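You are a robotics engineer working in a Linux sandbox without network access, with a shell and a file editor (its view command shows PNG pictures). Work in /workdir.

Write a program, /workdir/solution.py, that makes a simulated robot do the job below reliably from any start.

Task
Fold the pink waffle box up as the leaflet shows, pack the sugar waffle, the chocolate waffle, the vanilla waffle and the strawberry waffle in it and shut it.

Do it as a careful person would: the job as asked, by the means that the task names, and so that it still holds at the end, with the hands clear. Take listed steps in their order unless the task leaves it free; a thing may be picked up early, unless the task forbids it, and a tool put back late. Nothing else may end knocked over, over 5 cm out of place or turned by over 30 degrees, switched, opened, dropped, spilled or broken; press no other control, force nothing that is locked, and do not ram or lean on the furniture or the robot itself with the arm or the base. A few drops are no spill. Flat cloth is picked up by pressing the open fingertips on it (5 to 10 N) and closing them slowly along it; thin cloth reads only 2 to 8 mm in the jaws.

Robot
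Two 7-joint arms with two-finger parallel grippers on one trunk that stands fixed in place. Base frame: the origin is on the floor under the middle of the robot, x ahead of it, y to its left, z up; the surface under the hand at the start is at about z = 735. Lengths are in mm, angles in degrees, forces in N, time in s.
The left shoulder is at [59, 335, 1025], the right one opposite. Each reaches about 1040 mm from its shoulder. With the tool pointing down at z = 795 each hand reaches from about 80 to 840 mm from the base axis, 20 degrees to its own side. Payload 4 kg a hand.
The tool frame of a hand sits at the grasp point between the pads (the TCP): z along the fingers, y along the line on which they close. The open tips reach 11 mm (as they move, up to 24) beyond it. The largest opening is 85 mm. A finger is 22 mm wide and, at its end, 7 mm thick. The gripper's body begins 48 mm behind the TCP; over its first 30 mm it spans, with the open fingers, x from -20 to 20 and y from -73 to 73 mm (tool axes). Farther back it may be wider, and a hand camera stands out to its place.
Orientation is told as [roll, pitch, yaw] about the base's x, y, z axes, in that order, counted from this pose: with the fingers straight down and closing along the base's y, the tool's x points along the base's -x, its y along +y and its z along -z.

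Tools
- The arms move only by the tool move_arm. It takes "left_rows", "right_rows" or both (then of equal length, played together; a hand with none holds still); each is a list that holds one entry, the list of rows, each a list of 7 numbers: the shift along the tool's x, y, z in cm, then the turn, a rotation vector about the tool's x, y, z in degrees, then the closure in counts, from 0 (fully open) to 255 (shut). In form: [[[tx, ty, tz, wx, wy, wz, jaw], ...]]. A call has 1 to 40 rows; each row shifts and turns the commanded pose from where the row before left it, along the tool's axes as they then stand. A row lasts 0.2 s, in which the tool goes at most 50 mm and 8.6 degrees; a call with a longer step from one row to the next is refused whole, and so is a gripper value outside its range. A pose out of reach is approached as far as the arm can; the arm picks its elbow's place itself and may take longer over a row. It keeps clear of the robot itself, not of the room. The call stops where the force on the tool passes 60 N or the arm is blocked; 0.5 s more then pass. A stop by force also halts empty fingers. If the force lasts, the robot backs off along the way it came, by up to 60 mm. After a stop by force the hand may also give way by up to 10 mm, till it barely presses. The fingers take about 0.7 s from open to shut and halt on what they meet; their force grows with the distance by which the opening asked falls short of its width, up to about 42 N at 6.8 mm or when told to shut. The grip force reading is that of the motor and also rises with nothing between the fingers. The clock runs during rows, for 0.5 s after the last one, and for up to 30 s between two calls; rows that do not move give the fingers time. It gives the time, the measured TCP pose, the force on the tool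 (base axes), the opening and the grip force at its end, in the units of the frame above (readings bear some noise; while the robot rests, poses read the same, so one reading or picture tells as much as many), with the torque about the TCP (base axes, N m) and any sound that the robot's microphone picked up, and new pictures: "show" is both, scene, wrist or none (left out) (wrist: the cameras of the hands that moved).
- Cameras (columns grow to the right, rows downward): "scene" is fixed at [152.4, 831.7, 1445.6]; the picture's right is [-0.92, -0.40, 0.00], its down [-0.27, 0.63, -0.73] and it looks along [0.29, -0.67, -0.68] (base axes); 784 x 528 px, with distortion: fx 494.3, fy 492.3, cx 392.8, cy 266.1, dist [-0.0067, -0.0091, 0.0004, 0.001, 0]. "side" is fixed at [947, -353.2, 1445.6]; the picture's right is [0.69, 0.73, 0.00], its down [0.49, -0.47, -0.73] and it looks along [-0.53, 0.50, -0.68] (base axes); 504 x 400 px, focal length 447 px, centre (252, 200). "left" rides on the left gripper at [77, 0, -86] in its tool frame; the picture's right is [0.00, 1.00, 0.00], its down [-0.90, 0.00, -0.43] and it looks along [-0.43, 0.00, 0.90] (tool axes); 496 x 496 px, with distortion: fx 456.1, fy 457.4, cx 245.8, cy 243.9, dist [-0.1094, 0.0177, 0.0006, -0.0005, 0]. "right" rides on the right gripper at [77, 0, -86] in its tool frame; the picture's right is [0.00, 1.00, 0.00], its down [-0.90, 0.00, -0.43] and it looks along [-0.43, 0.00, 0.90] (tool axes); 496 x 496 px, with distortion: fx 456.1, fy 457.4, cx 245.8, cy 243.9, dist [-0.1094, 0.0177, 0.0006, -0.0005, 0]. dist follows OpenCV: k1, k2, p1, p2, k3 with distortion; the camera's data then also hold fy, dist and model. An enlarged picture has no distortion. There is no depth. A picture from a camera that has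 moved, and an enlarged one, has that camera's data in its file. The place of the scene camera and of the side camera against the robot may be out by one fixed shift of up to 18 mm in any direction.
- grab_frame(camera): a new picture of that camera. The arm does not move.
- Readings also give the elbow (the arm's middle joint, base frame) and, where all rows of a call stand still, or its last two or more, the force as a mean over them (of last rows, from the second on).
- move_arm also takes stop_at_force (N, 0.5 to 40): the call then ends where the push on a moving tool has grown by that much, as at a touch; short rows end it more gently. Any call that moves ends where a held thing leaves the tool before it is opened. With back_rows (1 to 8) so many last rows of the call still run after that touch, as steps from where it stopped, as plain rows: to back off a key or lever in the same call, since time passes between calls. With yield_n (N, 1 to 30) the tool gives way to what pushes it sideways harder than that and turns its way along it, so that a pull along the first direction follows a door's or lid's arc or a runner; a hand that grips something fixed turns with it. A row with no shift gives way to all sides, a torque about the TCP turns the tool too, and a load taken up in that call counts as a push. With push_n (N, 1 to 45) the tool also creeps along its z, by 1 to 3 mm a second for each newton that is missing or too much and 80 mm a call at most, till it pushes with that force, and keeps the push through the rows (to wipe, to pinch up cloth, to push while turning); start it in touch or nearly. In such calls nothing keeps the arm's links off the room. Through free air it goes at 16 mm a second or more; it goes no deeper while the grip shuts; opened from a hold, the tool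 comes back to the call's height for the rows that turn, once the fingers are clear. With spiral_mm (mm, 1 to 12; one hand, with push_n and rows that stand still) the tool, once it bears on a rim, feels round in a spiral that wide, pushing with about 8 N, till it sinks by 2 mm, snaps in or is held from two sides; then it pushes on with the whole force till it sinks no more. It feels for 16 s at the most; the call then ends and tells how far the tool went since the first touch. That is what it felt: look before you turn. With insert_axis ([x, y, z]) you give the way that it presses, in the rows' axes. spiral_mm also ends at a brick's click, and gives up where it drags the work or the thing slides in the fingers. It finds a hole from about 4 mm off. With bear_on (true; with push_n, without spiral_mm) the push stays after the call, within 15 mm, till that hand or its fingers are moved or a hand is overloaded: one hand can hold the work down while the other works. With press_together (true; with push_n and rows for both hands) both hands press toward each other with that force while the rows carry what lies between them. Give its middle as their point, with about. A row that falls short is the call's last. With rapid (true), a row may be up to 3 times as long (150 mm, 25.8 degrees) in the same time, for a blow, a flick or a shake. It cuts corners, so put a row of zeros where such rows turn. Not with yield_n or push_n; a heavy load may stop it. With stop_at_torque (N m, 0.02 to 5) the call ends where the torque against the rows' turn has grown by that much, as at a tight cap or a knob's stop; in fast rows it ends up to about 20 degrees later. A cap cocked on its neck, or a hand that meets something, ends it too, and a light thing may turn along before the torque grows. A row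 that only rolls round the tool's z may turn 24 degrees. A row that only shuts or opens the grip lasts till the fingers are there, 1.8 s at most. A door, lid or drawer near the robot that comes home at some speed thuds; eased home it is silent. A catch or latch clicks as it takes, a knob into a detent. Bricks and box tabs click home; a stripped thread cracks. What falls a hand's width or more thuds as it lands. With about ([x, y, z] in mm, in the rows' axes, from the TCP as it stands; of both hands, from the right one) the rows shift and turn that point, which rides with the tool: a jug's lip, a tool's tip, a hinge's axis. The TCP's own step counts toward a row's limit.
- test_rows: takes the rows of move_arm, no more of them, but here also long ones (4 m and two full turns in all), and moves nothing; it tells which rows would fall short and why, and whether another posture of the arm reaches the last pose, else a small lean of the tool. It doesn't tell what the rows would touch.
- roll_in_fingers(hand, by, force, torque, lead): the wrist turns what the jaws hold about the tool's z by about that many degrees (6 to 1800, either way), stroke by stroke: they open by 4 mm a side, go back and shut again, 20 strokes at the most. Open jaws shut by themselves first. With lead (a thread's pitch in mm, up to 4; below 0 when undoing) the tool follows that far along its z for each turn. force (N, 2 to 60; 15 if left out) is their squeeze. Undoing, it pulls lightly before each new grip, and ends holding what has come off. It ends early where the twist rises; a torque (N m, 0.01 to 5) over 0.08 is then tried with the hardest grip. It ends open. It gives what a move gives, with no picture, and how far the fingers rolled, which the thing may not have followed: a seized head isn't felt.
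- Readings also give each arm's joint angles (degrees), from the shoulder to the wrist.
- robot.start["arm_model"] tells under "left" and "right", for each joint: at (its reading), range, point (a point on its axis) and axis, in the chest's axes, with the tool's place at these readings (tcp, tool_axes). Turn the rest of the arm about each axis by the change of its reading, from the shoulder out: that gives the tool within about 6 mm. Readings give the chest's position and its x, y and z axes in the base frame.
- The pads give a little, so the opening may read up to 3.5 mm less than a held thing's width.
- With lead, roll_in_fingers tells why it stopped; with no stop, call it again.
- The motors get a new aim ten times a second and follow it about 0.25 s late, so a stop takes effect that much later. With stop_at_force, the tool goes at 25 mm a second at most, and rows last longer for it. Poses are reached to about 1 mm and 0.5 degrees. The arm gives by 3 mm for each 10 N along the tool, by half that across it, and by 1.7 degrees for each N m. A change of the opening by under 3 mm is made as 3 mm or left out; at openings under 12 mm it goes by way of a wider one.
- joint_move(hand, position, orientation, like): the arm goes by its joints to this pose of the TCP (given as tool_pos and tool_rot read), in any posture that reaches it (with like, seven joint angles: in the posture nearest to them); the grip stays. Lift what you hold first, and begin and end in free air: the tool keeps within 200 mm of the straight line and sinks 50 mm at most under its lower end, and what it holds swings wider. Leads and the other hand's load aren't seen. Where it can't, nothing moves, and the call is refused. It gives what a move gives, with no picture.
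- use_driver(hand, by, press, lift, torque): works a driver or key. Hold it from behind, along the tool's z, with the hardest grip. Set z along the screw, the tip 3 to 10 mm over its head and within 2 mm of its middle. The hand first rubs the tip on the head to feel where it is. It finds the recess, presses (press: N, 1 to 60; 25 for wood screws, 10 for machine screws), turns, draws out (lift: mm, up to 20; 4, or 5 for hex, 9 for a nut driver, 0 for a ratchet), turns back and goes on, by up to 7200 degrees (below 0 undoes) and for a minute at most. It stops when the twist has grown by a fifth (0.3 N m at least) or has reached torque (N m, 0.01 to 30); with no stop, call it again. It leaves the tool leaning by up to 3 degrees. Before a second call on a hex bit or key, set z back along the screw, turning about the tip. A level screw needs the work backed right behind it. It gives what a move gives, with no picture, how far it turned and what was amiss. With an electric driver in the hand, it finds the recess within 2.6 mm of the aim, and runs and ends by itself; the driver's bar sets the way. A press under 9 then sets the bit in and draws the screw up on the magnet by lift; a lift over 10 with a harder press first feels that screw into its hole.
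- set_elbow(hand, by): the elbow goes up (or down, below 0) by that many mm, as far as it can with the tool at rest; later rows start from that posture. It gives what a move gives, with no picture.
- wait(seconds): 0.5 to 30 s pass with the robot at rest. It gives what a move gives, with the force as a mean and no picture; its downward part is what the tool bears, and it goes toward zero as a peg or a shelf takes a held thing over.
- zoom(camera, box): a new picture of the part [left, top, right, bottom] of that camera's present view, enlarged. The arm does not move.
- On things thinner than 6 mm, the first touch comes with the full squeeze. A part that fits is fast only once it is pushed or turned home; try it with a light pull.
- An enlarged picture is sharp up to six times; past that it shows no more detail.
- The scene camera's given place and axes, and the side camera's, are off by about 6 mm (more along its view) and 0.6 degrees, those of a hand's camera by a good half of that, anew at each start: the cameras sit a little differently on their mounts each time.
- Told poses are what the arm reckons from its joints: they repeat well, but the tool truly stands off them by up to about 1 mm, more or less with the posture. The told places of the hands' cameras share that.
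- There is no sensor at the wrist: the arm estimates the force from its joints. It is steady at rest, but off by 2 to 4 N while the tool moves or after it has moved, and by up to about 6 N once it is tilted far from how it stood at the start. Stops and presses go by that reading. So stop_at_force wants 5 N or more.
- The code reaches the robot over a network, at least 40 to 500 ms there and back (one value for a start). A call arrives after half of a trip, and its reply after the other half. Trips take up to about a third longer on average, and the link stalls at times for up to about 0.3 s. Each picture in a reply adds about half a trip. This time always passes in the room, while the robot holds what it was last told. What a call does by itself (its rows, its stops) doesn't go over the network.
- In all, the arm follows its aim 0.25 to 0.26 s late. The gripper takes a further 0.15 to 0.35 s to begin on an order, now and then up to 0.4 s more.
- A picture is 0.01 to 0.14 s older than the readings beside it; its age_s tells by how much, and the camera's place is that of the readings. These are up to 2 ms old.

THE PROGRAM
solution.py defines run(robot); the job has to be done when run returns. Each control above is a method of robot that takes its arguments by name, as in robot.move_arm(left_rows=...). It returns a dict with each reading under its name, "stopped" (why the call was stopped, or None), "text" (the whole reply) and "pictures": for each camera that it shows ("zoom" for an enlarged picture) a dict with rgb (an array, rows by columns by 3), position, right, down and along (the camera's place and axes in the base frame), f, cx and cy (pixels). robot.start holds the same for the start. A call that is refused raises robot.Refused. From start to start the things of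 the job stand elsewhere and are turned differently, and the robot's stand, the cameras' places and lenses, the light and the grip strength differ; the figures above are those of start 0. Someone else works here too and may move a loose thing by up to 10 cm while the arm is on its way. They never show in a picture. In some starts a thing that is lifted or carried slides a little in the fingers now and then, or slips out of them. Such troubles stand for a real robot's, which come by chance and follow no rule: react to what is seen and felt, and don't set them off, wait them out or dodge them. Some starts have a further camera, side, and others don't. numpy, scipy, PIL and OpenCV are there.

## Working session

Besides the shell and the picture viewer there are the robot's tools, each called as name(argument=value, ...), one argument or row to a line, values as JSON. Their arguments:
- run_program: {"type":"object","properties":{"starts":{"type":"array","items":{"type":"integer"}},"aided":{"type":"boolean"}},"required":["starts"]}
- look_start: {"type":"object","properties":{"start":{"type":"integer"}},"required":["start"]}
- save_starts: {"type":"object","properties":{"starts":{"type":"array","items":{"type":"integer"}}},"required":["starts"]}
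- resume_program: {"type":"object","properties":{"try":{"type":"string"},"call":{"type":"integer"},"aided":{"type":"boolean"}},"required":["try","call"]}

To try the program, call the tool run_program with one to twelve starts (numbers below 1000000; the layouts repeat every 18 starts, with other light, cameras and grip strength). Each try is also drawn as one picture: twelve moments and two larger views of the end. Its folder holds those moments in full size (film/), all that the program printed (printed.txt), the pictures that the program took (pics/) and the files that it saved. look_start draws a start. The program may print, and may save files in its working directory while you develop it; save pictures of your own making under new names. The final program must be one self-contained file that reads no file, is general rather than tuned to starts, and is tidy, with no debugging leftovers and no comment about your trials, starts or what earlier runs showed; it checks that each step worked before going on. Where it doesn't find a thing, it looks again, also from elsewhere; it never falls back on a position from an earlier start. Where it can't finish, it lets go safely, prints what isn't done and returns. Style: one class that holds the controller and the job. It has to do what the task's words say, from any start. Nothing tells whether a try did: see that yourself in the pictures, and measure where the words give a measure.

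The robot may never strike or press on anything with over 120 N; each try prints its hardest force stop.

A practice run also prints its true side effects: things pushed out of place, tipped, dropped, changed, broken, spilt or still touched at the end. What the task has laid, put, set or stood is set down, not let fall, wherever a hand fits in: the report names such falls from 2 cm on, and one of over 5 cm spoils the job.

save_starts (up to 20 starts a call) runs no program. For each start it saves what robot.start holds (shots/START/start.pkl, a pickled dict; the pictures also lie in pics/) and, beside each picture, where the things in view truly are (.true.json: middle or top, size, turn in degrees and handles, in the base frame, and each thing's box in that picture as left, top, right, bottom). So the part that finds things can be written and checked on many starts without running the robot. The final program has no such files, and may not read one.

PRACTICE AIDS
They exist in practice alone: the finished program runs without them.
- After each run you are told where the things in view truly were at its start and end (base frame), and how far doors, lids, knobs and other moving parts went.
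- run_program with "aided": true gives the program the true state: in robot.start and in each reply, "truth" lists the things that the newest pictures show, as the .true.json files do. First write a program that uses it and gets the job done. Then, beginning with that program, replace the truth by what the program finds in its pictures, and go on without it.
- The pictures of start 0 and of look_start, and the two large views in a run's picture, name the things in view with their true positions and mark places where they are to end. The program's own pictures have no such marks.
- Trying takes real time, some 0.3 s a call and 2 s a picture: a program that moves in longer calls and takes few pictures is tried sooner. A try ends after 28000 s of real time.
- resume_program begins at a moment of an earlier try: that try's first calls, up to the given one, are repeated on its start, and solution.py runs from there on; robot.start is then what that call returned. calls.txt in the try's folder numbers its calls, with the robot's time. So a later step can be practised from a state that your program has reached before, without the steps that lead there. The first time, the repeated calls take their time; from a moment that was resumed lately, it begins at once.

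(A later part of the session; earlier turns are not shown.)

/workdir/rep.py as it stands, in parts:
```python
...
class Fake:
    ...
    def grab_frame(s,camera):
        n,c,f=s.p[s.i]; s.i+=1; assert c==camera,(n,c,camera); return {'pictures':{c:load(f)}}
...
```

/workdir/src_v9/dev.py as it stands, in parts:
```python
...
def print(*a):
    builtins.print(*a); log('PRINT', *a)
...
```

View /workdir/runs/087_start5013/film.png

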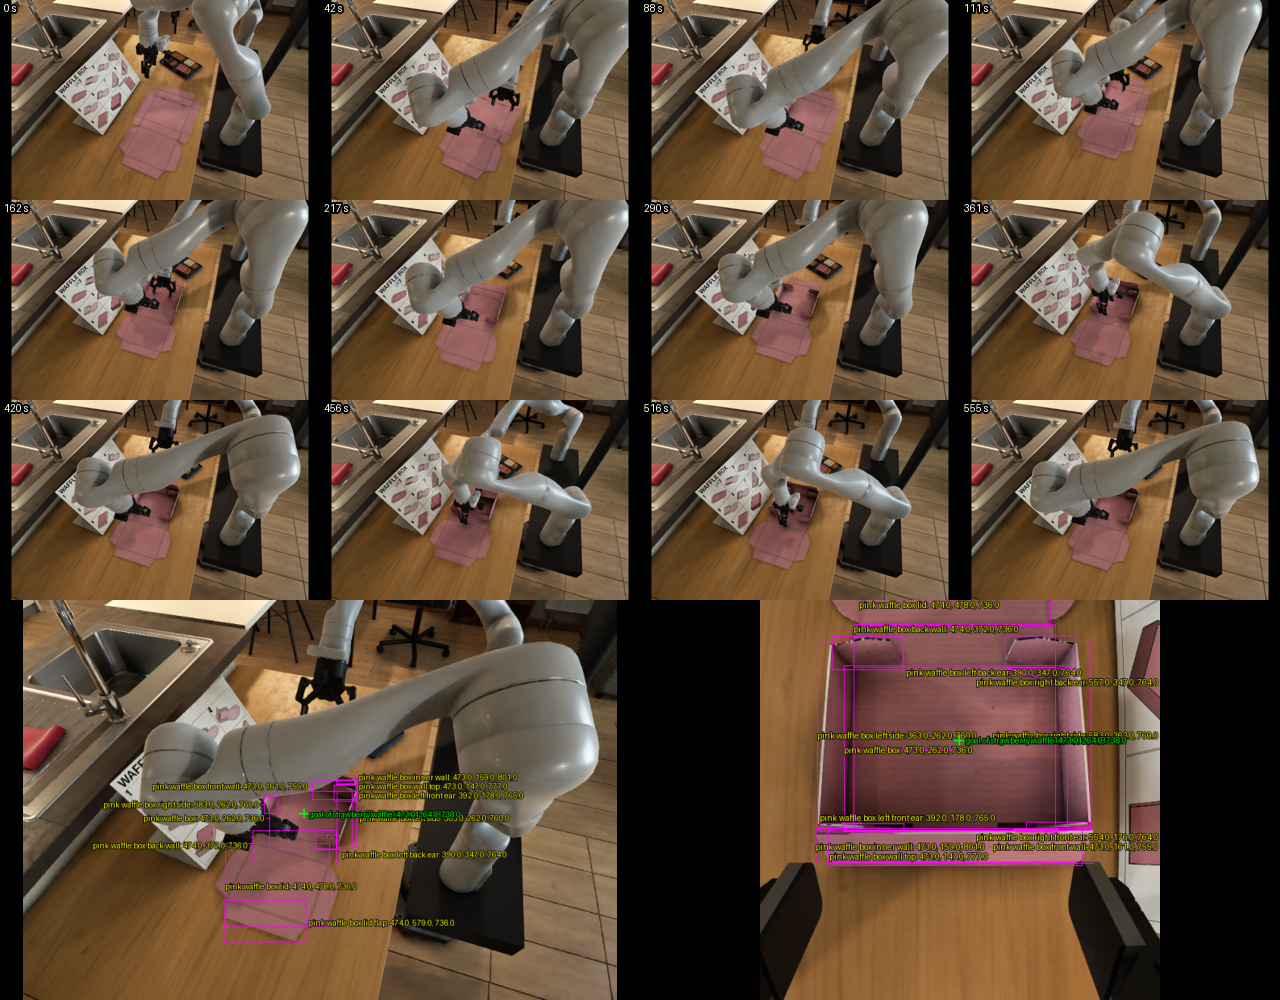

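```bash
cd /workdir && cat src/d_fold.py
```

```text
    # ---------------------------------------------------------------- folding

    def flap_poses(self, hinge, outward, yaw, opening):
        """Gives a function for the poses of a hand that works on a flap with the sides of its two fingers.

        Its arguments: how far the fingers' near sides stand out from the crease, the height of their tips,
        by how much the first finger is higher than the second, and by how much it is nearer to the crease.
        """
        outward = turn(UP, self.box[2]) @ [*outward, 0.0]
        along = np.cross(UP, outward)
        span = opening + PAD_THICKNESS

        def pose(out, height, higher=0.0, nearer=0.0):
            axes = turn(outward, np.degrees(higher / span)) @ turn(UP, np.degrees(nearer / span)) @ self.axes(yaw)
            point = self.at(*hinge, height) + outward * (out + PAD_HALF_WIDTH)
            return point - tip_reach(opening) * axes[:, 2], axes

        return pose, outward

    def catch_edge(self, hand, pose, outward, length, opening, push=9.0, height=70.0):
        """Gets the fingers' sides behind the edge of a flap that lies flat on the table.

        One finger bears on the edge and lifts it by friction; then the other, still down on the table,
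        takes the edge over well above its tip. Gives the table's height, the edge's distance from the
        crease, and the rows of that handover.
        """
        lead = 5.0
        self.travel(hand, *pose(length + 10, 5.0, -0.8, lead), opening, height)
        free = self.force(hand)
        self.move(hand, [pose(length + 10, -5.0, -0.8, lead)], step=2.5, stop_at_force=6.0)
        floor = self.pose(hand)[0][2] - pose(length + 10, 0.0, -0.8, lead)[0][2] - 0.4
        out = length + lead / 2 - push * GIVE_SIDEWAYS
        self.move(hand, [pose(length + 8, floor, -0.8, lead), pose(out, floor, -0.8, lead)], step=2.5)
        for _ in range(2):
            missing = push - (self.force(hand) - free) @ outward
            if abs(missing) < 2.0:
                break
            out -= np.clip(missing * GIVE_SIDEWAYS, -4, 4)
            self.move(hand, [pose(out, floor, -0.8, lead)], step=2.5)
        way = [pose(out - 0.4 * t, floor + 3.5 * t, -0.8 + 7 * t, lead) for t in np.linspace(0.25, 1, 4)]
        way += [pose(out - 0.4, floor + 3.5, 6.2, lead * t) for t in np.linspace(0.5, -1, 4)]
        way += [pose(out - 1.0 - 0.5 * t, floor + 3.5 + 2.5 * t, 6.2 * (1 - t), -lead) for t in np.linspace(0.33, 1, 3)]
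        return floor, out - lead / 2 + push * GIVE_SIDEWAYS, way

    def fold_flap(self, hand, hinge, outward, length, angle, yaw, opening=70.0, dwell=7.0):
        """Folds a flat flap over to this angle and keeps it there till the crease has set."""
        pose, outward = self.flap_poses(hinge, outward, yaw, opening)
        floor, edge, way = self.catch_edge(hand, pose, outward, length, opening)
        overlap = 9.0
        for a in np.arange(25.0, 86.0, 6.0):
            squeeze = np.interp(a, [25, 45, 85], [6.5, 5.0, 1.0])
            way.append(pose(length * cos(a) + (edge - length) - squeeze, floor + length * sin(a) - overlap))
        radius = length - overlap - 2
        over = [pose(radius * cos(a) + (edge - length) - 1.0 * sin(a), floor + 1 + radius * sin(a) + 0.5 * cos(a))
                for a in np.linspace(92, angle, 2 + int((angle - 92) / 8))]
        self.move(hand, way + over)
        self.rest(dwell)
        self.move(hand, over[::-2] + [pose(18.0, floor + radius), pose(18.0, floor + length + 12)])

    def fold_ear(self, hand, side, end, axes):
        """Swings an ear inward with one finger, while the other backs its side wall from outside."""
        angle = 146.0

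        def pose(a, opening, gap=0.0):
            pushing = min(1.0, a / 90.0)
            inward = 40 * sin(a) - (gap + 10.0) * (1 - pushing) - PAD_THICKNESS * (a <= 90) * pushing
            along = 40 * cos(a) + PAD_HALF_WIDTH * pushing
            middle = self.at(side * (HALF_X - inward + opening / 2), end * (EAR_Y + along), 17.0)
            return (*self.tip_at(middle, axes, opening), opening)

        def backed(a):
            return max(40 * sin(a) + 2.0, 16.0)

        self.travel(hand, *pose(0.0, 22.0, 14.0), height=70.0)
        way = [pose(a, 22.0) for a in (0.0, 15.0, 30.0)] + [pose(30.0, opening) for opening in (29.0, 36.0, 43.0, 50.0, 50.0)]
        way += [pose(a, 50.0) for a in np.linspace(45, 105, 5)]
        way += [pose(a, backed(a) + 6 * (angle - a) / (angle - 105)) for a in np.linspace(105, angle, 5)[1:]]
        self.move(hand, way)
        self.rest(4.5)
        self.move(hand, [pose(120.0, 50.0), pose(100.0, 50.0), pose(80.0, 50.0), pose(62.0, 50.0)])

    def raise_front(self, hand):
        """Lifts the front wall, with the rim and the inner wall that hang on it, off the table and stands it up."""
        length, opening = WALL + RIM + INNER, 60.0
        pose, outward = self.flap_poses((0, -HALF_Y), (0, -1), -90.0, opening)
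        floor, edge, way = self.catch_edge(hand, pose, outward, length, opening, push=7.0)
        for a in np.arange(11.0, 88.0, 4.0):
            radius = np.interp(a, [10, 30], [length - 1, length - 3])
            squeeze = np.interp(a, [10, 45, 85], [5.0, 4.0, 1.0])
            overlap = np.interp(a, [10, 50, 85], [9.0, 11.0, 18.0])
            way.append(pose(radius * cos(a) + (edge - length) - squeeze, floor + radius * sin(a) - overlap))
        self.move(hand, way)
        self.rest(2.0)
        self.move(hand, [pose(40.0, 70.0), pose(100.0, 55.0), pose(115.0, 55.0)], step=20.0)

    def straddle(self, outer, height, opening, lean=0.0):
        """The pose of a hand across the front wall, given the y of its outer finger's pad."""
        return (*self.tip_at(self.at(0, outer + opening / 2 * cos(lean), height), self.axes(0, -8, lean), opening), opening)

    def roll_front(self, hand):
        """Rolls the inner wall over the ears with one finger, till the other has come down outside the front wall."""
        self.move(hand, [self.straddle(-236.0, 55.0, 46.0)])
        way = [self.straddle(-196.0, 62.0, 46.0), self.straddle(-164.0, 74.0, 46.0)]
        way += [self.straddle(-129 + 38 * cos(a) - PAD_THICKNESS, 51 + 33 * sin(a), 46.0) for a in np.linspace(95, 0, 9)]
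        self.move(hand, way, step=12.0)

    def regain_front(self, hand):
        """Stands a rolled front wall that has sprung back up again, with one finger over its inner wall."""
        self.travel(hand, *self.straddle(-175.0, 20.0, 40.0, -35.0), height=70.0)
        way = [self.straddle(-125.0, 20.0, 40.0, -35.0), self.straddle(-88.0, 32.0, 40.0, -35.0)]
        self.move(hand, way + [self.straddle(-88.0, 32.0, 40.0, lean) for lean in np.linspace(-30, 0, 7)], step=8.0)

    def pinch_front(self, hand):
        """Pinches the inner wall against the front wall, rising so that its tabs ride over the floor, and then holds it loosely."""
        outer = -HALF_Y - CARD / 2
        place, axes = self.aim[hand]
        way = [(np.r_[place[:2], self.straddle(outer, 36.0, 46.0)[0][2]], axes), self.straddle(outer, 30.0, 38.0)]
        for _ in range(3):
            if not self.move(hand, way + [self.straddle(outer, 8.0, 38.0)], step=5.0, stop_at_force=22.0):
                raise RuntimeError("the fingers met something at the front wall")
            way = [self.straddle(outer, 8.0, opening) for opening in np.linspace(34, 4, 7)]
            self.move(hand, way + [self.straddle(outer + 2.0, height, 4.0) for height in (8, 8, 10, 12, 14, 16, 16, 16)])
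            if self.reading[hand + "_width"] < 10.5:
                break
            way = [self.straddle(outer, 16.0, 38.0)] * 4
        self.move(hand, [self.straddle(outer + 2.0, 9.0, 4.0)] * 2 + [self.straddle(outer, 9.0, 8.3)] * 4)

    def lock_front(self):
        """Presses the rim down beside the pinch, till the inner wall's two tabs have clicked into their slots; that squares the sides."""
        self.lift_off(LEFT)
        axes = self.axes(90, 18)
        aside, over = (self.tip_at(self.at(85, y, WALL + 13), axes, 0.0) for y in (60, RIM / 2 - HALF_Y))
        self.travel(LEFT, *aside, 0.0, height=70.0)
        self.move(LEFT, [over] * 2, step=25.0)
        for force in (15.0, 25.0, 38.0):
            if self.clicks < 2:
                self.move(LEFT, [(over[0] - 36.0 * UP, axes)], step=3.0, stop_at_force=force)
        self.move(LEFT, [over, aside], step=20.0)
        self.move(RIGHT, [(*self.aim[RIGHT], 30.0)] * 4 + [self.straddle(-97.5, 80.0, 30.0)])
        self.angles.update(dict.fromkeys(("far wall", "near wall", "far front ear", "near front ear"), 89.5))

    def make_wall(self, side):
        self.hold(RIGHT, -70 if side > 0 else 30, 0, self.axes(-90, 0, -20), against=(0 if side > 0 else 3, 0))
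        self.fold_flap(LEFT, (side * HALF_X, 0), (side, 0), WALL, 140.0, 0.0)

    def make_ears(self, end):
        """Swings in those of the two ears at this end of the box that are not yet in."""
        if end > 0:
            self.hold(RIGHT, 0, -35, self.axes(-90, 0, -20), push=20.0)
        else:
            self.hold(LEFT, 0, 88, self.axes(0, 10), push=20.0)
        for side, name in ((1, "far"), (-1, "near")):
            if end > 0 and self.angles[name + " back ear"] < 60.0:
                self.fold_ear(LEFT, side, end, self.axes(90))
            if end < 0 and self.angles[name + " front ear"] < 60.0:
                self.fold_ear(RIGHT, side, end, self.axes(-90, 0, -12 if side > 0 else 0))

    def make_front(self):
        self.hold(LEFT, 0, 88, self.axes(0, 10))
        self.clicks = 0
        if self.angles["rim"] + self.angles["inner wall"] < 50.0:
            self.raise_front(RIGHT)
            self.roll_front(RIGHT)
        elif self.angles["front wall"] < 70.0:
            self.regain_front(RIGHT)
        else:
            self.travel(RIGHT, *self.straddle(-97.5, 62.0, 46.0), height=70.0)
        self.pinch_front(RIGHT)
        self.lock_front()
```

```bash
cd /workdir && sed -n '150,315p' runs/087_start5013/calls.txt | tr '\n' ';' | sed 's/ s move_arm/m/g; s/ s grab_frame/g/g'; echo; ls runs/087_start5013/pics | grep scene.png | tr '\n' ' '; cat src/dev.py; cat build.py; cat exp.py
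```

```text
150 270.0g;151 270.4g;152 274.0m;153 276.5m;154 276.7g;155 277.1g;156 277.4g;157 277.7g;158 279.4m;159 281.7m;160 284.8m;161 287.9m;162 289.6m;163 289.8g;164 290.1g;165 290.4g;166 290.7g;167 295.3m;168 295.5g;169 295.9g;170 296.2g;171 296.5g;172 298.3m;173 299.8m;174 301.1m;175 301.4g;176 301.7g;177 302.0g;178 302.3g;179 305.3m;180 306.8m;181 308.9m;182 310.0m;183 316.9m;184 319.6 s wait;185 322.5m;186 325.8m;187 330.1m;188 332.4m;189 334.3m;190 335.3m;191 337.1m;192 339.3m;193 341.0m;194 344.7m;195 348.4m;196 350.2 s joint_move;197 352.0 s joint_move;198 353.3m;199 354.6m;200 354.8g;201 355.1g;202 355.5g;203 355.8g;204 361.0m;205 361.2g;206 361.5g;207 361.8g;208 362.1g;209 364.6m;210 366.1m;211 367.4m;212 367.6g;213 368.0g;214 368.3g;215 368.6g;216 371.7m;217 373.3m;218 375.2m;219 376.3m;220 377.4m;221 384.3m;222 387.0 s wait;223 390.2m;224 393.3m;225 397.6m;226 399.8m;227 401.9m;228 402.8m;229 403.9m;230 405.4m;231 407.3m;232 411.0m;233 414.7m;234 415.9 s joint_move;235 416.9 s joint_move;236 418.2m;237 419.5m;238 419.7g;239 420.0g;240 420.3g;241 420.6g;242 425.9m;243 426.1g;244 426.4g;245 426.8g;246 427.1g;247 428.8m;248 430.3m;249 431.6m;250 431.8g;251 432.1g;252 432.4g;253 432.8g;254 437.0m;255 441.5m;256 444.2m;257 448.3m;258 449.2m;259 451.7m;260 454.2m;261 456.3m;262 458.2m;263 459.9m;264 462.5m;265 464.6m;266 471.3m;267 473.2m;268 476.9m;269 479.0m;270 481.4m;271 483.5m;272 486.3m;273 488.8m;274 496.0m;275 496.9m;276 499.3m;277 503.2m;278 503.4g;279 503.8g;280 504.1g;281 504.4g;282 510.3m;283 510.5g;284 510.8g;285 511.2g;286 511.5g;287 513.2m;288 514.7m;289 516.0m;290 516.2g;291 516.5g;292 516.8g;293 517.1g;294 521.9m;295 527.1m;296 529.0m;297 531.0m;298 531.9m;299 533.1m;300 534.4m;301 535.3m;302 539.0m;303 543.5m;304 544.8 s joint_move;305 546.2 s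 joint_move;306 547.5m;307 548.8m;308 549.0g;309 549.3g;310 549.6g;311 550.0g;312 552.4m;313 553.3m;314 554.2m;315 555.1m;
000_scene.png 014_scene.png 022_scene.png 030_scene.png 047_scene.png 054_scene.png 065_scene.png 071_scene.png 078_scene.png 096_scene.png 101_scene.png 108_scene.png 126_scene.png 132_scene.png 142_scene.png 147_scene.png 154_scene.png 171_scene.png 177_scene.png 186_scene.png 191_scene.png 198_scene.png 225_scene.png 230_scene.png 237_scene.png 265_scene.png 270_scene.png 277_scene.png 307_scene.png 312_scene.png 319_scene.png 338_scene.png 
# ======================================================================== development only
import json, pickle, base64, time, traceback, builtins
np.set_printoptions(precision=1, suppress=True, linewidth=220)
PIV = {'right side': (106.3, 0), 'left side': (-106.3, 0), 'back wall': (0, 85.5), 'front wall': (0, -85.5)}
TRUE = {'far wall': 'right side', 'near wall': 'left side', 'far front ear': 'right front ear', 'far back ear': 'right back ear', 'near front ear': 'left front ear',
        'near back ear': 'left back ear', 'rim': 'wall top', 'far wing': 'right lid wing', 'near wing': 'left lid wing', 'flap': 'lid flap'}
def log(*a):
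    with open('log.txt', 'a') as f: builtins.print(*a, file=f)
def print(*a):
    builtins.print(*a); log('PRINT', *a)
def segd(a, b, c, d):
    t = np.linspace(0, 1, 25)[:, None]; return np.linalg.norm((a + t * (b - a))[:, None] - (c + t * (d - c))[None], axis=2).min()
class Spy:
    def __init__(s, robot):
        s.r = robot; s.start = dict(robot.start); s.Refused = robot.Refused; s.job = None; s.n = 0; s.truth = {}; s.note(robot.start)
    def note(s, r):
        for x in r.get('truth') or []: s.truth[x['name'].replace('pink waffle box ', '')] = dict(x, n=s.n)
    def __getattr__(s, name):
        f = getattr(s.r, name)
        def call(**k):
            r = f(**k); s.n += 1; j = s.job; s.note(r)
            open('texts.txt', 'a').write(f'### {s.n} {name}\n' + r['text'] + '\n')
            if name in ('move_arm', 'joint_move', 'set_elbow'):
                ch = []
                for h in (LEFT, RIGHT):
                    tcp, ax, pts, _ = j.kinematics(h, np.array(r[h + '_joint angles'])); ch.append([pts[1], pts[3], pts[5], tcp - 100 * ax[:, 2]])
                gap = min(segd(*ch[0][a:a + 2], *ch[1][b:b + 2]) for a in range(3) for b in range(3))
                for h in (LEFT, RIGHT):
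                    if h + '_rows' in k or k.get('hand') == h:
                        Rb = turn(UP, j.box[2]); p = np.array(r[h + '_tool_pos'])
                        R = Rotation.from_euler('xyz', r[h + '_tool_rot'], degrees=True).as_matrix() @ TOOL_DOWN
                        tip = Rb.T @ (p + tip_reach(min(85, r[h + '_width'])) * R[:, 2] - j.at(0, 0, 0))
                        log(f"#{s.n} {r['clock']:.0f}s {h[0]} tip", tip, 'lag', Rb.T @ (j.aim[h][0] - p), 'att', np.round(attitude_of(Rb.T @ R)).astype(int), 'F', Rb.T @ r[h + '_wrist_force'], f"w{r[h + '_width']} g{r[h + '_gripper_force']}", 'q', np.round(r[h + '_joint angles']).astype(int), f'gap{gap:.0f}', ('STOP ' + r['stopped'][:90] if 'as much as' not in r['stopped'] else 'touch') if r['stopped'] else '')
            if name not in ('grab_frame', 'zoom'):
                for l in r['text'].split('\n'):
                    if l.split(':')[0] not in r and ('allow a turn' not in l or 'out of reach' in l) and 'as much as' not in l or 'out of reach' in l: log('     >', l[:300])
            if r.get('heard'): log('     HEARD', r['heard'])
            return r
        return call
class Dev(WaffleBoxJob):
    def joints(self, hand):
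        return np.array(self.reading[hand + "_joint angles"], float)

    def kinematics(self, hand, joints):
        """The TCP, the tool axes, and each joint's point and axis at these joint angles."""
        arm = self.arms[hand]
        axes = np.array(self.reading["chest axes"], float).T
        shift = np.array(self.reading["chest position"], float)
        points, directions = [], []
        steps = Rotation.from_rotvec(np.radians(joints - arm["at"])[:, None] * np.array(arm["axis"])).as_matrix()
        for point, axis, step in zip(arm["point"], arm["axis"], steps):
            points.append(axes @ point + shift)
            directions.append(axes @ axis)
            axes = axes @ step
            shift = points[-1] - axes @ point
        return axes @ arm["tcp"] + shift, axes @ np.array(arm["tool_axes"]).T, np.array(points), np.array(directions)

    def true_box(s):
        T = s.robot.truth; b = T.get('pink waffle box')
        if not b: return None
        A = [(0, 0)]; P = [b['centre'][:2]]
        for k, v in PIV.items():
            if k in T and T[k]['n'] > b['n'] - 4: A.append(v); P.append(T[k]['pivot'][:2])
        A = np.array(A, float); P = np.array(P, float)
        if b['centre'][2] > TABLE + 8 and 'back wall' in T: A = np.array([PIV['back wall']]); P = np.array([T['back wall']['pivot'][:2]])
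        f = lambda x: np.r_[(A @ turn(UP, x[2])[:2, :2].T + x[:2] - P).ravel(), x[2] - b['yaw']]
        return least_squares(f, [*b['centre'][:2], b['yaw']]).x
    def true_angles(s):
        T = s.robot.truth
        A = {k: T[TRUE.get(k, k)]['now'] for k in PANELS if TRUE.get(k, k) in T and T[TRUE.get(k, k)]['n'] > s.robot.n - 5}
        if 'pink waffle box' in T:
            A['floor'] = round(float(np.degrees(np.arcsin(np.clip((T['pink waffle box']['centre'][2] - TABLE - 1) / HALF_Y, -1, 1)))), 1)
            if 'back wall' in A: A['back wall'] = round(A['back wall'] - A['floor'], 1)
        return A
    def take(s, *cams):
        views = super().take(*cams); s.shots += 1
        pickle.dump(dict(views=[dict(camera=v['camera'], lens=v['lens'], position=v['position'], axes=v['axes'], png=cv2.imencode('.png', v['rgb'])[1]) for v in views], truth=s.robot.truth, true_box=s.true_box(), true_angles=s.true_angles(), box=s.box, angles=dict(s.angles), mounts=dict(s.mounts), n=s.robot.n, step=s.now), open(f'shot_{s.robot.n:04d}.pkl', 'wb'))
        return views
    def fit_box(s, *a, **k):
        s.agree = super().fit_box(*a, **k); return s.agree
    def locate_box(s, views, creases=()):
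        t0 = time.process_time(); ok = super().locate_box(views, creases); t = s.true_box(); A = s.true_angles(); sh = lambda k: ''.join(w[0] for w in k.split()) + (k[-3] if ' w' in k else '') if ' ' in k else k
        log(f'== #{s.robot.n} {s.now} ok={ok} box', s.box, 'err', None if t is None else s.box - t, f'len {s.agree:.0f} wood', np.array([100 * s.on_table_colour(v) for v in views]).astype(int), ' '.join(f'{sh(k)}={s.angles[k]:.0f}/{A.get(k, "?")}' for k in PANELS if k in creases or abs(s.angles[k] - A.get(k, s.angles[k])) > 5), f'cpu{time.process_time() - t0:.1f}')
        return ok
    def locate_neighbours(s, views):
        old = s.tray, s.leaflet; super().locate_neighbours(views); T = s.robot.truth
        for k, a, b in (('waffle tray', old[0], s.tray), ('waffle box leaflet', old[1], s.leaflet)):
            t = T.get(k); t = t and (t['centre'][:2], t['yaw'])
            if a is not b or t != s.last.get(k): log('   ', k, b, 'true', t)
            s.last[k] = t
    def find_waffles(s, view, *a, **k):
        found = super().find_waffles(view, *a, **k); T = s.robot.truth
        log('   waffles', *[f"{fl[:4]} {p} top {h:.0f} " + (f"err {np.r_[p[:2] - T[fl + ' waffle']['centre'][:2], wrap(p[2] - T[fl + ' waffle']['yaw'], 180), h + 725 - T[fl + ' waffle']['centre'][2]]}" if fl + ' waffle' in T else '') for p, h, fl in found])
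        return found
    def drag(s, wall, goal):
        log('DRAG', wall, s.box, '->', goal); super().drag(wall, goal)
    def peek(s):
        for c in ('scene', 'side'):
            if c in s.mounts: s.robot.grab_frame(camera=c)
        t = s.true_box(); A = s.true_angles()
        if t is not None: log('     PEEK', np.r_[within(s.box, np.r_[t[:2], TABLE])[:2], t[2] - s.box[2]], {k: A[k] for k in s.watch if k in A}, 'rimz', s.robot.truth['wall top']['centre'][2] - TABLE, 'lid', within(s.box, np.array(s.robot.truth['lid']['centre'])), 'crease', within(s.box, np.array(s.robot.truth['back wall']['pivot'])))
    def move(s, *a, **k):
        ok = super().move(*a, **k)
        if s.inlid: s.peek()
        return ok
    peeks = (); inlid = False; watch = ('back wall', 'lid', 'flap', 'far wing', 'near wing')
    def shut_lid(s):
        s.inlid = s.now in s.peeks; super().shut_lid(); s.inlid = False
    def make_back(s):
        s.inlid = s.now in s.peeks; super().make_back(); s.inlid = False
    def make_room(s, step):
        super().make_room(step); log('STEP', step, 'box', s.box, 'margin', s.margin(step, s.box[None]))
    def mark(s, name):
        st = {k: v for k, v in s.__dict__.items() if k not in ('robot', 'reading')}
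        pickle.dump(dict(state=st, n=s.robot.n, reading={k: v for k, v in s.reading.items() if k not in ('pictures', 'truth', 'scene', 'side', 'left', 'right')}), open(f'mark_{name.replace(" ", "_")}.pkl', 'wb'))
        log(f'@@ MARK {name} call {s.robot.n} clock {s.reading["clock"]}')
def run(robot):
    key = min(STATE, key=lambda c: abs(c - robot.start['clock'])) if STATE else None
    saved = pickle.loads(base64.b64decode(STATE[key][0])) if STATE else None
    spy = Spy(robot)
    if saved: spy.start = {'pictures': {}, 'arm_model': saved['state']['arms'], **saved['reading'], **spy.start}; spy.n = STATE[key][1]
    j = Dev(spy); j.arms = spy.start['arm_model']; spy.job = j; j.done = []; j.shots = 0; j.now = 'survey'; j.last = {}
    if saved: j.__dict__.update(saved['state']); j.case = STATE[key][2]; j.aim = {h: j.pose(h) for h in (LEFT, RIGHT)} if spy.n != saved['n'] else j.aim
    try:
        script(j)
    except RuntimeError as e:
        print('TROUBLE', e)
    except Exception:
        print(traceback.format_exc())
def whole(j, until=None):
    if not j.done:
        j.survey(); j.done.append('survey'); j.locate_box(j.take()); log('MOUNTS', {k: np.round(v, 2).tolist() for k, v in j.mounts.items()}); j.mark('survey')
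    for step in j.plan():
        if step[0] not in j.done:
            j.now = step[0]; j.fold(*step); j.done.append(step[0]); j.mark(step[0])
            if step[0] == until: return
    print('ALL DONE, clicks', j.clicks)
import sys, glob, base64, pickle
# usage: build.py script.py [run_dir:mark[:call] ...]   |   build.py final
parts = sorted(glob.glob('src/[a-z]_*.py'))
if sys.argv[1] == 'final':
    txt = ''.join(open(p).read() for p in parts)
else:
    txt = ''.join(open(p).read() for p in parts if not p.endswith('z_run.py'))
    state = {}
    for arg in sys.argv[2:]:
        run, mark, *call = arg.split(':'); raw = open(f'runs/{run}/mark_{mark}.pkl', 'rb').read()
        n = int(call[0]) if call else pickle.loads(raw)['n']
        clock = next(float(l.split()[1]) for l in open(f'runs/{run}/calls.txt') if l.split()[0] == str(n))
        state[clock] = base64.b64encode(raw).decode(), n, arg; print(run, 'resume at call', n, clock)
    txt += open('src/dev.py').read() + f'\nSTATE = {state!r}\n' + open(sys.argv[1]).read()
open('solution.py', 'w').write(txt); compile(txt, 'solution.py', 'exec')
def script(j): whole(j)
```

```bash
cd /workdir && cp solution.py final_v9.py && cat > solution.py <<'E'
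import numpy as np
def run(robot):
    r = robot.start
    print({k: r[k] for k in ('clock','right_tool_pos','right_tool_rot','right_wrist_force','right_width','right_joint angles','left_tool_pos','left_wrist_force','stopped')})
    T = {}
    for c in ('side', 'right', 'left', 'scene'):
        for x in robot.grab_frame(camera=c).get('truth') or []: T[x['name'].replace('pink waffle box ', '')] = x
    print({k: v.get('now') for k, v in T.items() if 'now' in v}, T['pink waffle box']['centre'] if 'pink waffle box' in T else None, T['pink waffle box']['yaw'] if 'pink waffle box' in T else None)
E
cat src/b_arm.py
```

```text
class WaffleBoxJob:
    """The controller of the two arms and the job that they do."""

    def __init__(self, robot):
        self.robot = robot
        self.reading = robot.start
        chest = np.array(robot.start["chest axes"], float).T
        self.shoulder = {hand: robot.start["chest position"] + chest @ robot.start["arm_model"][hand]["point"][1] for hand in (LEFT, RIGHT)}
        self.aim = {hand: self.pose(hand) for hand in (LEFT, RIGHT)}
        self.opening = {hand: FULL_OPENING for hand in (LEFT, RIGHT)}
        self.relief = {}
        self.clicks = 0
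        self.carrying = False
        self.mounts = {camera: np.zeros(6) for camera in robot.start["pictures"]}
        self.casts = {camera: np.zeros(2) for camera in self.mounts}
        self.angles = dict.fromkeys(PANELS, 0.0)
        self.box, self.tray, self.leaflet = np.zeros(3), None, None

    # ---------------------------------------------------------------- arms

    def pose(self, hand):
        """The measured TCP and tool axes."""
        angles = Rotation.from_euler("xyz", self.reading[hand + "_tool_rot"], degrees=True)
        return np.array(self.reading[hand + "_tool_pos"], float), angles.as_matrix() @ TOOL_DOWN

    def force(self, hand):
        return np.array(self.reading[hand + "_wrist_force"], float)

    def is_empty(self, hand):
        """Whether the fingers squeeze nothing, in two readings running."""
        if self.reading[hand + "_gripper_force"] < EMPTY_GRIP:
            self.rest(0.5)
        return self.reading[hand + "_gripper_force"] < EMPTY_GRIP

    def move(self, hand, way, step=45.0, **options):
        """Goes straight through the waypoints (TCP, axes[, opening]); a repeated one waits for a row.

        Tells whether the hand got to the end. Card that slides off the fingers stops a call, but not the move;
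        nor does a waffle that only slides in them.
        """
        place, axes = self.aim[hand]
        poses, rows = [], []
        for goal, goal_axes, *opening in way:
            self.opening[hand] = opening[0] if opening else self.opening[hand]
            jaw = int(round(255 * (1 - self.opening[hand] / FULL_OPENING)))
            rotation = Rotation.from_matrix(axes.T @ goal_axes).as_rotvec(degrees=True)
            count = int(max(1, np.ceil(np.linalg.norm(goal - place) / step), np.ceil(np.linalg.norm(rotation) / 8.0)))
            shift, rotation = (goal - place) / count, rotation / count
            for _ in range(count):
                rows.append([*map(float, axes.T @ shift / 10), *map(float, rotation), jaw])
                place, axes = place + shift, axes @ turn(rotation, 1.0)
                poses.append((place, axes, self.opening[hand]))
        self.aim[hand] = place, axes
        for first in range(0, len(rows), 40):
            reply = self.reading = self.robot.move_arm(**{hand + "_rows": [rows[first:first + 40]]}, **options)
            self.clicks += str(reply.get("heard")).count("click")
            if self.carrying and self.is_empty(hand):
                self.carrying = False
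                raise RuntimeError("a waffle has slipped out of the fingers")
            if reply["stopped"] or "out of reach" in reply["text"]:
                self.aim[hand] = self.pose(hand)
                slid = re.search(r"row (\d+).*held thing", reply["stopped"] or "")
                if not slid:
                    return False
                return self.move(hand, poses[first + int(slid[1]):] or poses[-1:], step, **options)
        return True

    def shift(self, hand, by, step=45.0, **options):
        place, axes = self.aim[hand]
        return self.move(hand, [(place + by, axes)], step, **options)

    def rest(self, seconds):
        self.reading = self.robot.wait(seconds=seconds)

    def travel(self, hand, goal, goal_axes, opening=None, height=130.0):
        """Rises to this height over the table, crosses over, turning the way the wrist allows, and comes down."""
        place, axes = self.aim[hand]
        level = TABLE + height + tip_reach(0.0)
        start = np.array([place[0], place[1], max(place[2], level)])
        end = np.array([goal[0], goal[1], max(goal[2], level)])
        first, last = attitude_of(axes), attitude_of(goal_axes)
        first[0], last[0] = MIDDLE_YAW[hand] + wrap(np.array([first[0], last[0]]) - MIDDLE_YAW[hand])
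        count = int(max(np.linalg.norm(end - start) / 44, np.linalg.norm(last - first) / 7.8)) + 1
        way = [(start + t * (end - start), attitude(*(first + t * (last - first)))) for t in np.linspace(0, 1, count + 1)]
        opening = self.opening[hand] if opening is None else opening
        way = [way[0]] + [(*pose, opening) for pose in way[1:] + [(goal, goal_axes)]]
        if not self.move(hand, way):
            raise RuntimeError(f"the {hand} hand did not get to its place")

    def swing_to(self, hand, goal, goal_axes):
        """Goes by the joints to a pose in free air, into a posture with the elbow outward and room for the wrist to turn."""
        mirror = 1.0 if hand == RIGHT else -1.0
        bearing = mirror * np.degrees(np.arctan2(*(goal - self.shoulder[hand])[1::-1]))
        like = [bearing - 20.0, 35.0, -30.0, 85.0, 15.0, 65.0, min(160.0 + mirror * attitude_of(goal_axes)[0] - bearing, 165.0)]
        orientation = Rotation.from_matrix(goal_axes @ TOOL_DOWN).as_euler("xyz", degrees=True)
        try:
            self.reading = self.robot.joint_move(hand=hand, position=goal.tolist(), orientation=orientation.tolist(), like=[*map(float, like)])
        except self.robot.Refused:
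            self.travel(hand, goal, goal_axes)
        self.aim[hand] = self.pose(hand)

    # ---------------------------------------------------------------- box frame

    def at(self, x, y, z):
        """A point of the box frame in the base frame."""
        return np.array([*self.box[:2], TABLE]) + self.along(x, y, z)

    def along(self, x, y, z):
        """A vector of the box frame in the base frame."""
        return turn(UP, self.box[2]) @ [x, y, z]

    def axes(self, yaw, lean_x=0.0, lean_y=0.0):
        """An attitude that is told in the box frame."""
        return turn(UP, self.box[2]) @ attitude(yaw, lean_x, lean_y)

    @staticmethod
    def tip_at(point, axes, opening):
        """The TCP pose that puts the middle between the fingertips over a point, their lowest corner at its height."""
        drop = PAD_HALF_WIDTH * abs(axes[2, 0]) + (opening / 2 + PAD_THICKNESS) * abs(axes[2, 1])
        return point + drop * UP - tip_reach(opening) * axes[:, 2], axes

    def confirm_box(self):
        """Refines the box's pose from new views; it must not have changed much."""
        before = self.box
        if not self.locate_box(self.take()) or np.linalg.norm(self.box - before) > 12.0:
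            raise RuntimeError("the box is not where it was")

    def approach(self, hand, goal, goal_axes, opening, height=70.0):
        """Travels to over a pose at the box, higher if its floor is raised, and comes down if the box is still there."""
        height += HALF_Y * sin(self.angles["floor"])
        self.travel(hand, np.array([*goal[:2], TABLE + height + tip_reach(0.0)]), goal_axes, opening, height)
        self.confirm_box()
        if not self.move(hand, [(goal, goal_axes)]):
            raise RuntimeError(f"the {hand} hand met something over the box")

    def hold(self, hand, x, y, axes, push=34.0, against=(0.0, 0.0), height=70.0, level=CARD):
        """Presses the card on the table with both fingertips, till that hand is lifted off.

        The arm pushes sideways as it gives; that push is taken out, or turned against the one to come.
        """
        self.approach(hand, *self.tip_at(self.at(x, y, level + 3), axes, FULL_OPENING), FULL_OPENING, height)
        free = self.force(hand)
        most = min(push, PRESSING_MOMENT / np.linalg.norm((self.aim[hand][0] - self.shoulder[hand])[:2]))
        for push in (float(most), 0.8 * float(most)):
            press = dict(push_n=push, bear_on=True, insert_axis=[float(v) for v in -UP @ axes])
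            self.move(hand, [self.aim[hand]] * 4, **press)
            sideways = (self.force(hand) - free - self.along(*against, 0.0)) * [1, 1, 0]
            if self.move(hand, [(self.aim[hand][0] + GIVE_SIDEWAYS * sideways, axes)] * 3, **press):
                break
        self.relief[hand] = GIVE_DOWN * push * UP - GIVE_SIDEWAYS * sideways
        self.confirm_box()
        if (self.force(hand) - free)[2] < 0.4 * push:
            raise RuntimeError(f"the {hand} hand does not hold the box down")

    def lift_off(self, hand):
        """Unloads a hand that presses along the way it was loaded, so that it drags nothing, and lifts it."""
        start = self.pose(hand)[0]
        place, axes = self.aim[hand]
        eased = place + self.relief.pop(hand, 0.0)
        self.move(hand, [(eased, axes), (eased + 25.0 * UP, axes)], step=10.0)
        for _ in range(2):
            self.aim[hand] = self.pose(hand)
            if self.aim[hand][0][2] > start[2] + 12:
                break
            self.shift(hand, 25.0 * UP, step=12.5)
        self.aim[hand] = self.pose(hand)

    def drag(self, handle, goal):
        """Takes the box by a standing wall and slides it to a new pose (x, y, yaw)."""
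        hand, x, y, yaw, tips = handle
        axes = self.axes(yaw)
        place = self.tip_at(self.at(x, y, tips), axes, 0.0)[0]
        over = place + 4.0 * np.sign(self.along(x, y, 0.0) @ axes[:, 1]) * axes[:, 1]
        self.approach(hand, over, axes, 45.0)
        self.move(hand, [(over, axes, 20.0), (place, axes, 0.0)] + [(place, axes)] * 4)
        origin = self.at(0, 0, 0)
        change = np.r_[goal[:2] - self.box[:2], 0.0]
        swing = wrap(goal[2] - self.box[2])
        way = [(origin + t * change + turn(UP, t * swing) @ (place - origin), turn(UP, t * swing) @ axes)
               for t in np.linspace(0, 1, 2 + int(max(np.linalg.norm(change) / 20, abs(swing) / 4)))]
        self.box = np.array(goal, float)
        self.move(hand, way + way[-1:] + [(*way[-1], 45.0)] * 4)
```

resume_program(
  try="087_start5013",
  call=182,
  aided=true,
)

```text
start 5013: the program ran to its end; ended at 311 s after 4 calls; force stops 0; side effects: waffle box is still touched; waffle box inner is still touched; waffle box back is still touched; waffle box lid is still touched; picture: runs/088_start5013/film.png
truly, at the start (base frame, mm): pink waffle box middle [389.0, 276.0, 736.0], turned -5.0 degrees; sugar waffle middle [453.0, -194.0, 749.0], turned -25.0 degrees; pink waffle box inside top [389.0, 278.0, 737.0], turned -5.0 degrees; chocolate waffle middle [487.0, -126.0, 749.0], turned -30.0 degrees; vanilla waffle middle [351.0, -143.0, 749.0], turned -28.0 degrees; strawberry waffle middle [385.0, -75.0, 749.0], turned -24.0 degrees; pink waffle box right side middle [519.0, 264.0, 736.0], turned to 0.0 degrees (shut 90.0, open 0.0); pink waffle box right front ear middle [509.0, 152.0, 736.0], turned to -0.0 degrees (shut 90.0, open 0.0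); pink waffle box front wall middle [379.0, 167.0, 736.0], turned to -0.0 degrees (shut 90.0, open 0.0); pink waffle box right back ear middle [529.0, 373.0, 736.0], turned to 0.0 degrees (shut 90.0, open 0.0); waffle tray middle [419.0, -135.0, 741.0], turned -117.0 degrees; pink waffle box wall top middle [376.0, 140.0, 736.0], turned to -0.0 degrees (shut 90.0, open 0.0); waffle box leaflet middle [736.0, 289.0, 868.0], turned -95.0 degrees; pink waffle box back wall middle [399.0, 386.0, 736.0], turned to -0.0 degrees (shut 90.0, open 0.0); pink waffle box inner wall middle [374.0, 113.0, 736.0], turned to -0.0 degrees (shut 90.0, open 0.0); pink waffle box left side middle [259.0, 288.0, 736.0], turned to 0.0 degrees (shut 90.0, open 0.0)
truly, at the end (base frame, mm): pink waffle box middle [473.0, 228.0, 736.0], turned 0.0 degrees; sugar waffle middle [453.0, -194.0, 749.0], turned -25.0 degrees; pink waffle box inside top [473.0, 229.0, 737.0], turned 0.0 degrees; chocolate waffle middle [487.0, -126.0, 749.0], turned -30.0 degrees; vanilla waffle middle [351.0, -143.0, 749.0], turned -28.0 degrees; strawberry waffle middle [385.0, -75.0, 749.0], turned -24.0 degrees; pink waffle box back wall middle [473.0, 338.0, 736.0], turned to -0.0 degrees (shut 90.0, open 0.0); pink waffle box inner wall middle [473.0, 64.0, 736.0], turned to 0.0 degrees (shut 90.0, open 0.0); pink waffle box wall top middle [473.0, 91.0, 736.0], turned to 0.0 degrees (shut 90.0, open 0.0); pink waffle box right back ear middle [556.0, 313.0, 764.0], turned to 85.4 degrees (shut 90.0, open 0.0); pink waffle box left back ear middle [389.0, 313.0, 764.0], turned to 85.7 degrees (shut 90.0, open 0.0); pink waffle box front wall middle [473.0, 118.0, 736.0], turned to 0.0 degrees (shut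 90.0, open 0.0); pink waffle box lid middle [473.0, 443.0, 736.0], turned to 0.1 degrees (shut 90.0, open 0.0); pink waffle box right front ear middle [553.0, 142.0, 764.0], turned to 83.9 degrees (shut 90.0, open 0.0); pink waffle box right side middle [582.0, 228.0, 760.0], turned to 82.5 degrees (shut 90.0, open 0.0); pink waffle box left front ear middle [391.0, 143.0, 765.0], turned to 86.2 degrees (shut 90.0, open 0.0)
truly, parts that move: pink waffle box right side turns from 90 (shut) to 0 (open) degrees: 0 at the start, 0 to 139.3 on the way, 82.5 at the end; pink waffle box right front ear turns from 90 (shut) to 0 (open) degrees: -0 at the start, -7.3 to 144.7 on the way, 83.9 at the end; pink waffle box front wall turns from 90 (shut) to 0 (open) degrees: -0 at the start, -0.1 to 0.1 on the way, 0 at the end; pink waffle box right back ear turns from 90 (shut) to 0 (open) degrees: 0 at the start, -7.3 to 146.8 on the way, 85.4 at the end; pink waffle box wall top turns from 90 (shut) to 0 (open) degrees: -0 at the start, -0 to -0 on the way, 0 at the end; pink waffle box back wall turns from 90 (shut) to 0 (open) degrees: -0 at the start, -0 to -0 on the way, -0 at the end; pink waffle box inner wall turns from 90 (shut) to 0 (open) degrees: -0 at the start, -0 to -0 on the way, 0 at the end; pink waffle box left side turns from 90 (shut) to 0 (open) degrees: 0 at the start, 0 to 136.8 on the way, 80.8 at the end
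{'clock': 310.0, 'right_tool_pos': [472.9, 28.2, 753.4], 'right_tool_rot': [-0.7, -0.1, -86.2], 'right_wrist_force': [-2.4, -6.2, 5.1], 'right_width': 60.4, 'right_joint angles': [33.6, 52.6, -12.5, 83.3, 13.3, 46.2, 43.1], 'left_tool_pos': [473.3, 315.5, 748.7], 'left_wrist_force': [-2.2, 0.7, 34.8], 'stopped': None}
{'back wall': -0.0, 'inner wall': 0.0, 'wall top': 0.0, 'right back ear': 85.4, 'left back ear': 85.7, 'front wall': 0.0, 'lid': 0.1, 'right front ear': 83.9, 'right side': 82.5, 'left front ear': 86.2} [473.0, 228.0, 736.0] 0.0
```

resume_program(
  try="087_start5013",
  call=184,
  aided=true,
)

```text
start 5013: the program ran to its end; ended at 321 s after 4 calls; force stops 0; side effects: waffle box is still touched; waffle box inner is still touched; waffle box back is still touched; waffle box lid is still touched; picture: runs/089_start5013/film.png
truly, at the start (base frame, mm): pink waffle box middle [389.0, 276.0, 736.0], turned -5.0 degrees; sugar waffle middle [453.0, -194.0, 749.0], turned -25.0 degrees; pink waffle box inside top [389.0, 278.0, 737.0], turned -5.0 degrees; chocolate waffle middle [487.0, -126.0, 749.0], turned -30.0 degrees; vanilla waffle middle [351.0, -143.0, 749.0], turned -28.0 degrees; strawberry waffle middle [385.0, -75.0, 749.0], turned -24.0 degrees; pink waffle box right side middle [519.0, 264.0, 736.0], turned to 0.0 degrees (shut 90.0, open 0.0); pink waffle box right front ear middle [509.0, 152.0, 736.0], turned to -0.0 degrees (shut 90.0, open 0.0); pink waffle box front wall middle [379.0, 167.0, 736.0], turned to -0.0 degrees (shut 90.0, open 0.0); pink waffle box right back ear middle [529.0, 373.0, 736.0], turned to 0.0 degrees (shut 90.0, open 0.0); waffle tray middle [419.0, -135.0,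 741.0], turned -117.0 degrees; pink waffle box wall top middle [376.0, 140.0, 736.0], turned to -0.0 degrees (shut 90.0, open 0.0); waffle box leaflet middle [736.0, 289.0, 868.0], turned -95.0 degrees; pink waffle box back wall middle [399.0, 386.0, 736.0], turned to -0.0 degrees (shut 90.0, open 0.0); pink waffle box inner wall middle [374.0, 113.0, 736.0], turned to -0.0 degrees (shut 90.0, open 0.0); pink waffle box left side middle [259.0, 288.0, 736.0], turned to 0.0 degrees (shut 90.0, open 0.0)
truly, at the end (base frame, mm): pink waffle box middle [473.0, 228.0, 736.0], turned 0.0 degrees; sugar waffle middle [453.0, -194.0, 749.0], turned -25.0 degrees; pink waffle box inside top [473.0, 229.0, 737.0], turned 0.0 degrees; chocolate waffle middle [487.0, -126.0, 749.0], turned -30.0 degrees; vanilla waffle middle [351.0, -143.0, 749.0], turned -28.0 degrees; strawberry waffle middle [385.0, -75.0, 749.0], turned -24.0 degrees; pink waffle box back wall middle [473.0, 338.0, 736.0], turned to -0.0 degrees (shut 90.0, open 0.0); pink waffle box inner wall middle [473.0, 135.0, 810.0], turned to 7.7 degrees (shut 90.0, open 0.0); pink waffle box wall top middle [473.0, 127.0, 785.0], turned to 29.3 degrees (shut 90.0, open 0.0); pink waffle box front wall middle [473.0, 134.0, 759.0], turned to 70.8 degrees (shut 90.0, open 0.0); pink waffle box right back ear middle [556.0, 313.0, 764.0], turned to 85.4 degrees (shut 90.0, open 0.0); pink waffle box left back ear middle [389.0, 313.0, 764.0], turned to 85.7 degrees (shut 90.0, open 0.0); pink waffle box left front ear middle [391.0, 143.0, 765.0], turned to 86.2 degrees (shut 90.0, open 0.0); pink waffle box right front ear middle [554.0, 143.0, 764.0], turned to 85.8 degrees (shut 90.0, open 0.0); pink waffle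 box lid middle [473.0, 443.0, 736.0], turned to 0.1 degrees (shut 90.0, open 0.0); pink waffle box right side middle [583.0, 228.0, 760.0], turned to 81.7 degrees (shut 90.0, open 0.0)
truly, parts that move: pink waffle box right side turns from 90 (shut) to 0 (open) degrees: 0 at the start, 0 to 82.5 on the way, 81.7 at the end; pink waffle box right front ear turns from 90 (shut) to 0 (open) degrees: -0 at the start, -0 to 85.8 on the way, 85.8 at the end; pink waffle box front wall turns from 90 (shut) to 0 (open) degrees: -0 at the start, -0 to 70.8 on the way, 70.8 at the end; pink waffle box right back ear turns from 90 (shut) to 0 (open) degrees: 0 at the start, 0 to 85.4 on the way, 85.4 at the end; pink waffle box wall top turns from 90 (shut) to 0 (open) degrees: -0 at the start, -0 to 33.3 on the way, 29.3 at the end; pink waffle box back wall turns from 90 (shut) to 0 (open) degrees: -0 at the start, -0 to -0 on the way, -0 at the end; pink waffle box inner wall turns from 90 (shut) to 0 (open) degrees: -0 at the start, -0 to 9.7 on the way, 7.7 at the end; pink waffle box left side turns from 90 (shut) to 0 (open) degrees: 0 at the start, 0 to 0 on the way, 0 at the end
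{'clock': 319.6, 'right_tool_pos': [471.5, 123.8, 833.4], 'right_tool_rot': [0.1, 0.2, -90.1], 'right_wrist_force': [-1.1, -2.8, 2.5], 'right_width': 60.4, 'right_joint angles': [42.0, 52.8, -12.3, 64.4, 10.8, 63.6, 35.6], 'left_tool_pos': [473.3, 315.5, 748.7], 'left_wrist_force': [-2.1, 0.8, 34.5], 'stopped': None}
{'back wall': -0.0, 'inner wall': 7.7, 'wall top': 29.4, 'front wall': 70.8, 'right back ear': 85.4, 'left back ear': 85.7, 'left front ear': 86.2, 'right front ear': 85.8, 'lid': 0.1, 'right side': 81.7} [473.0, 228.0, 736.0] 0.0
```

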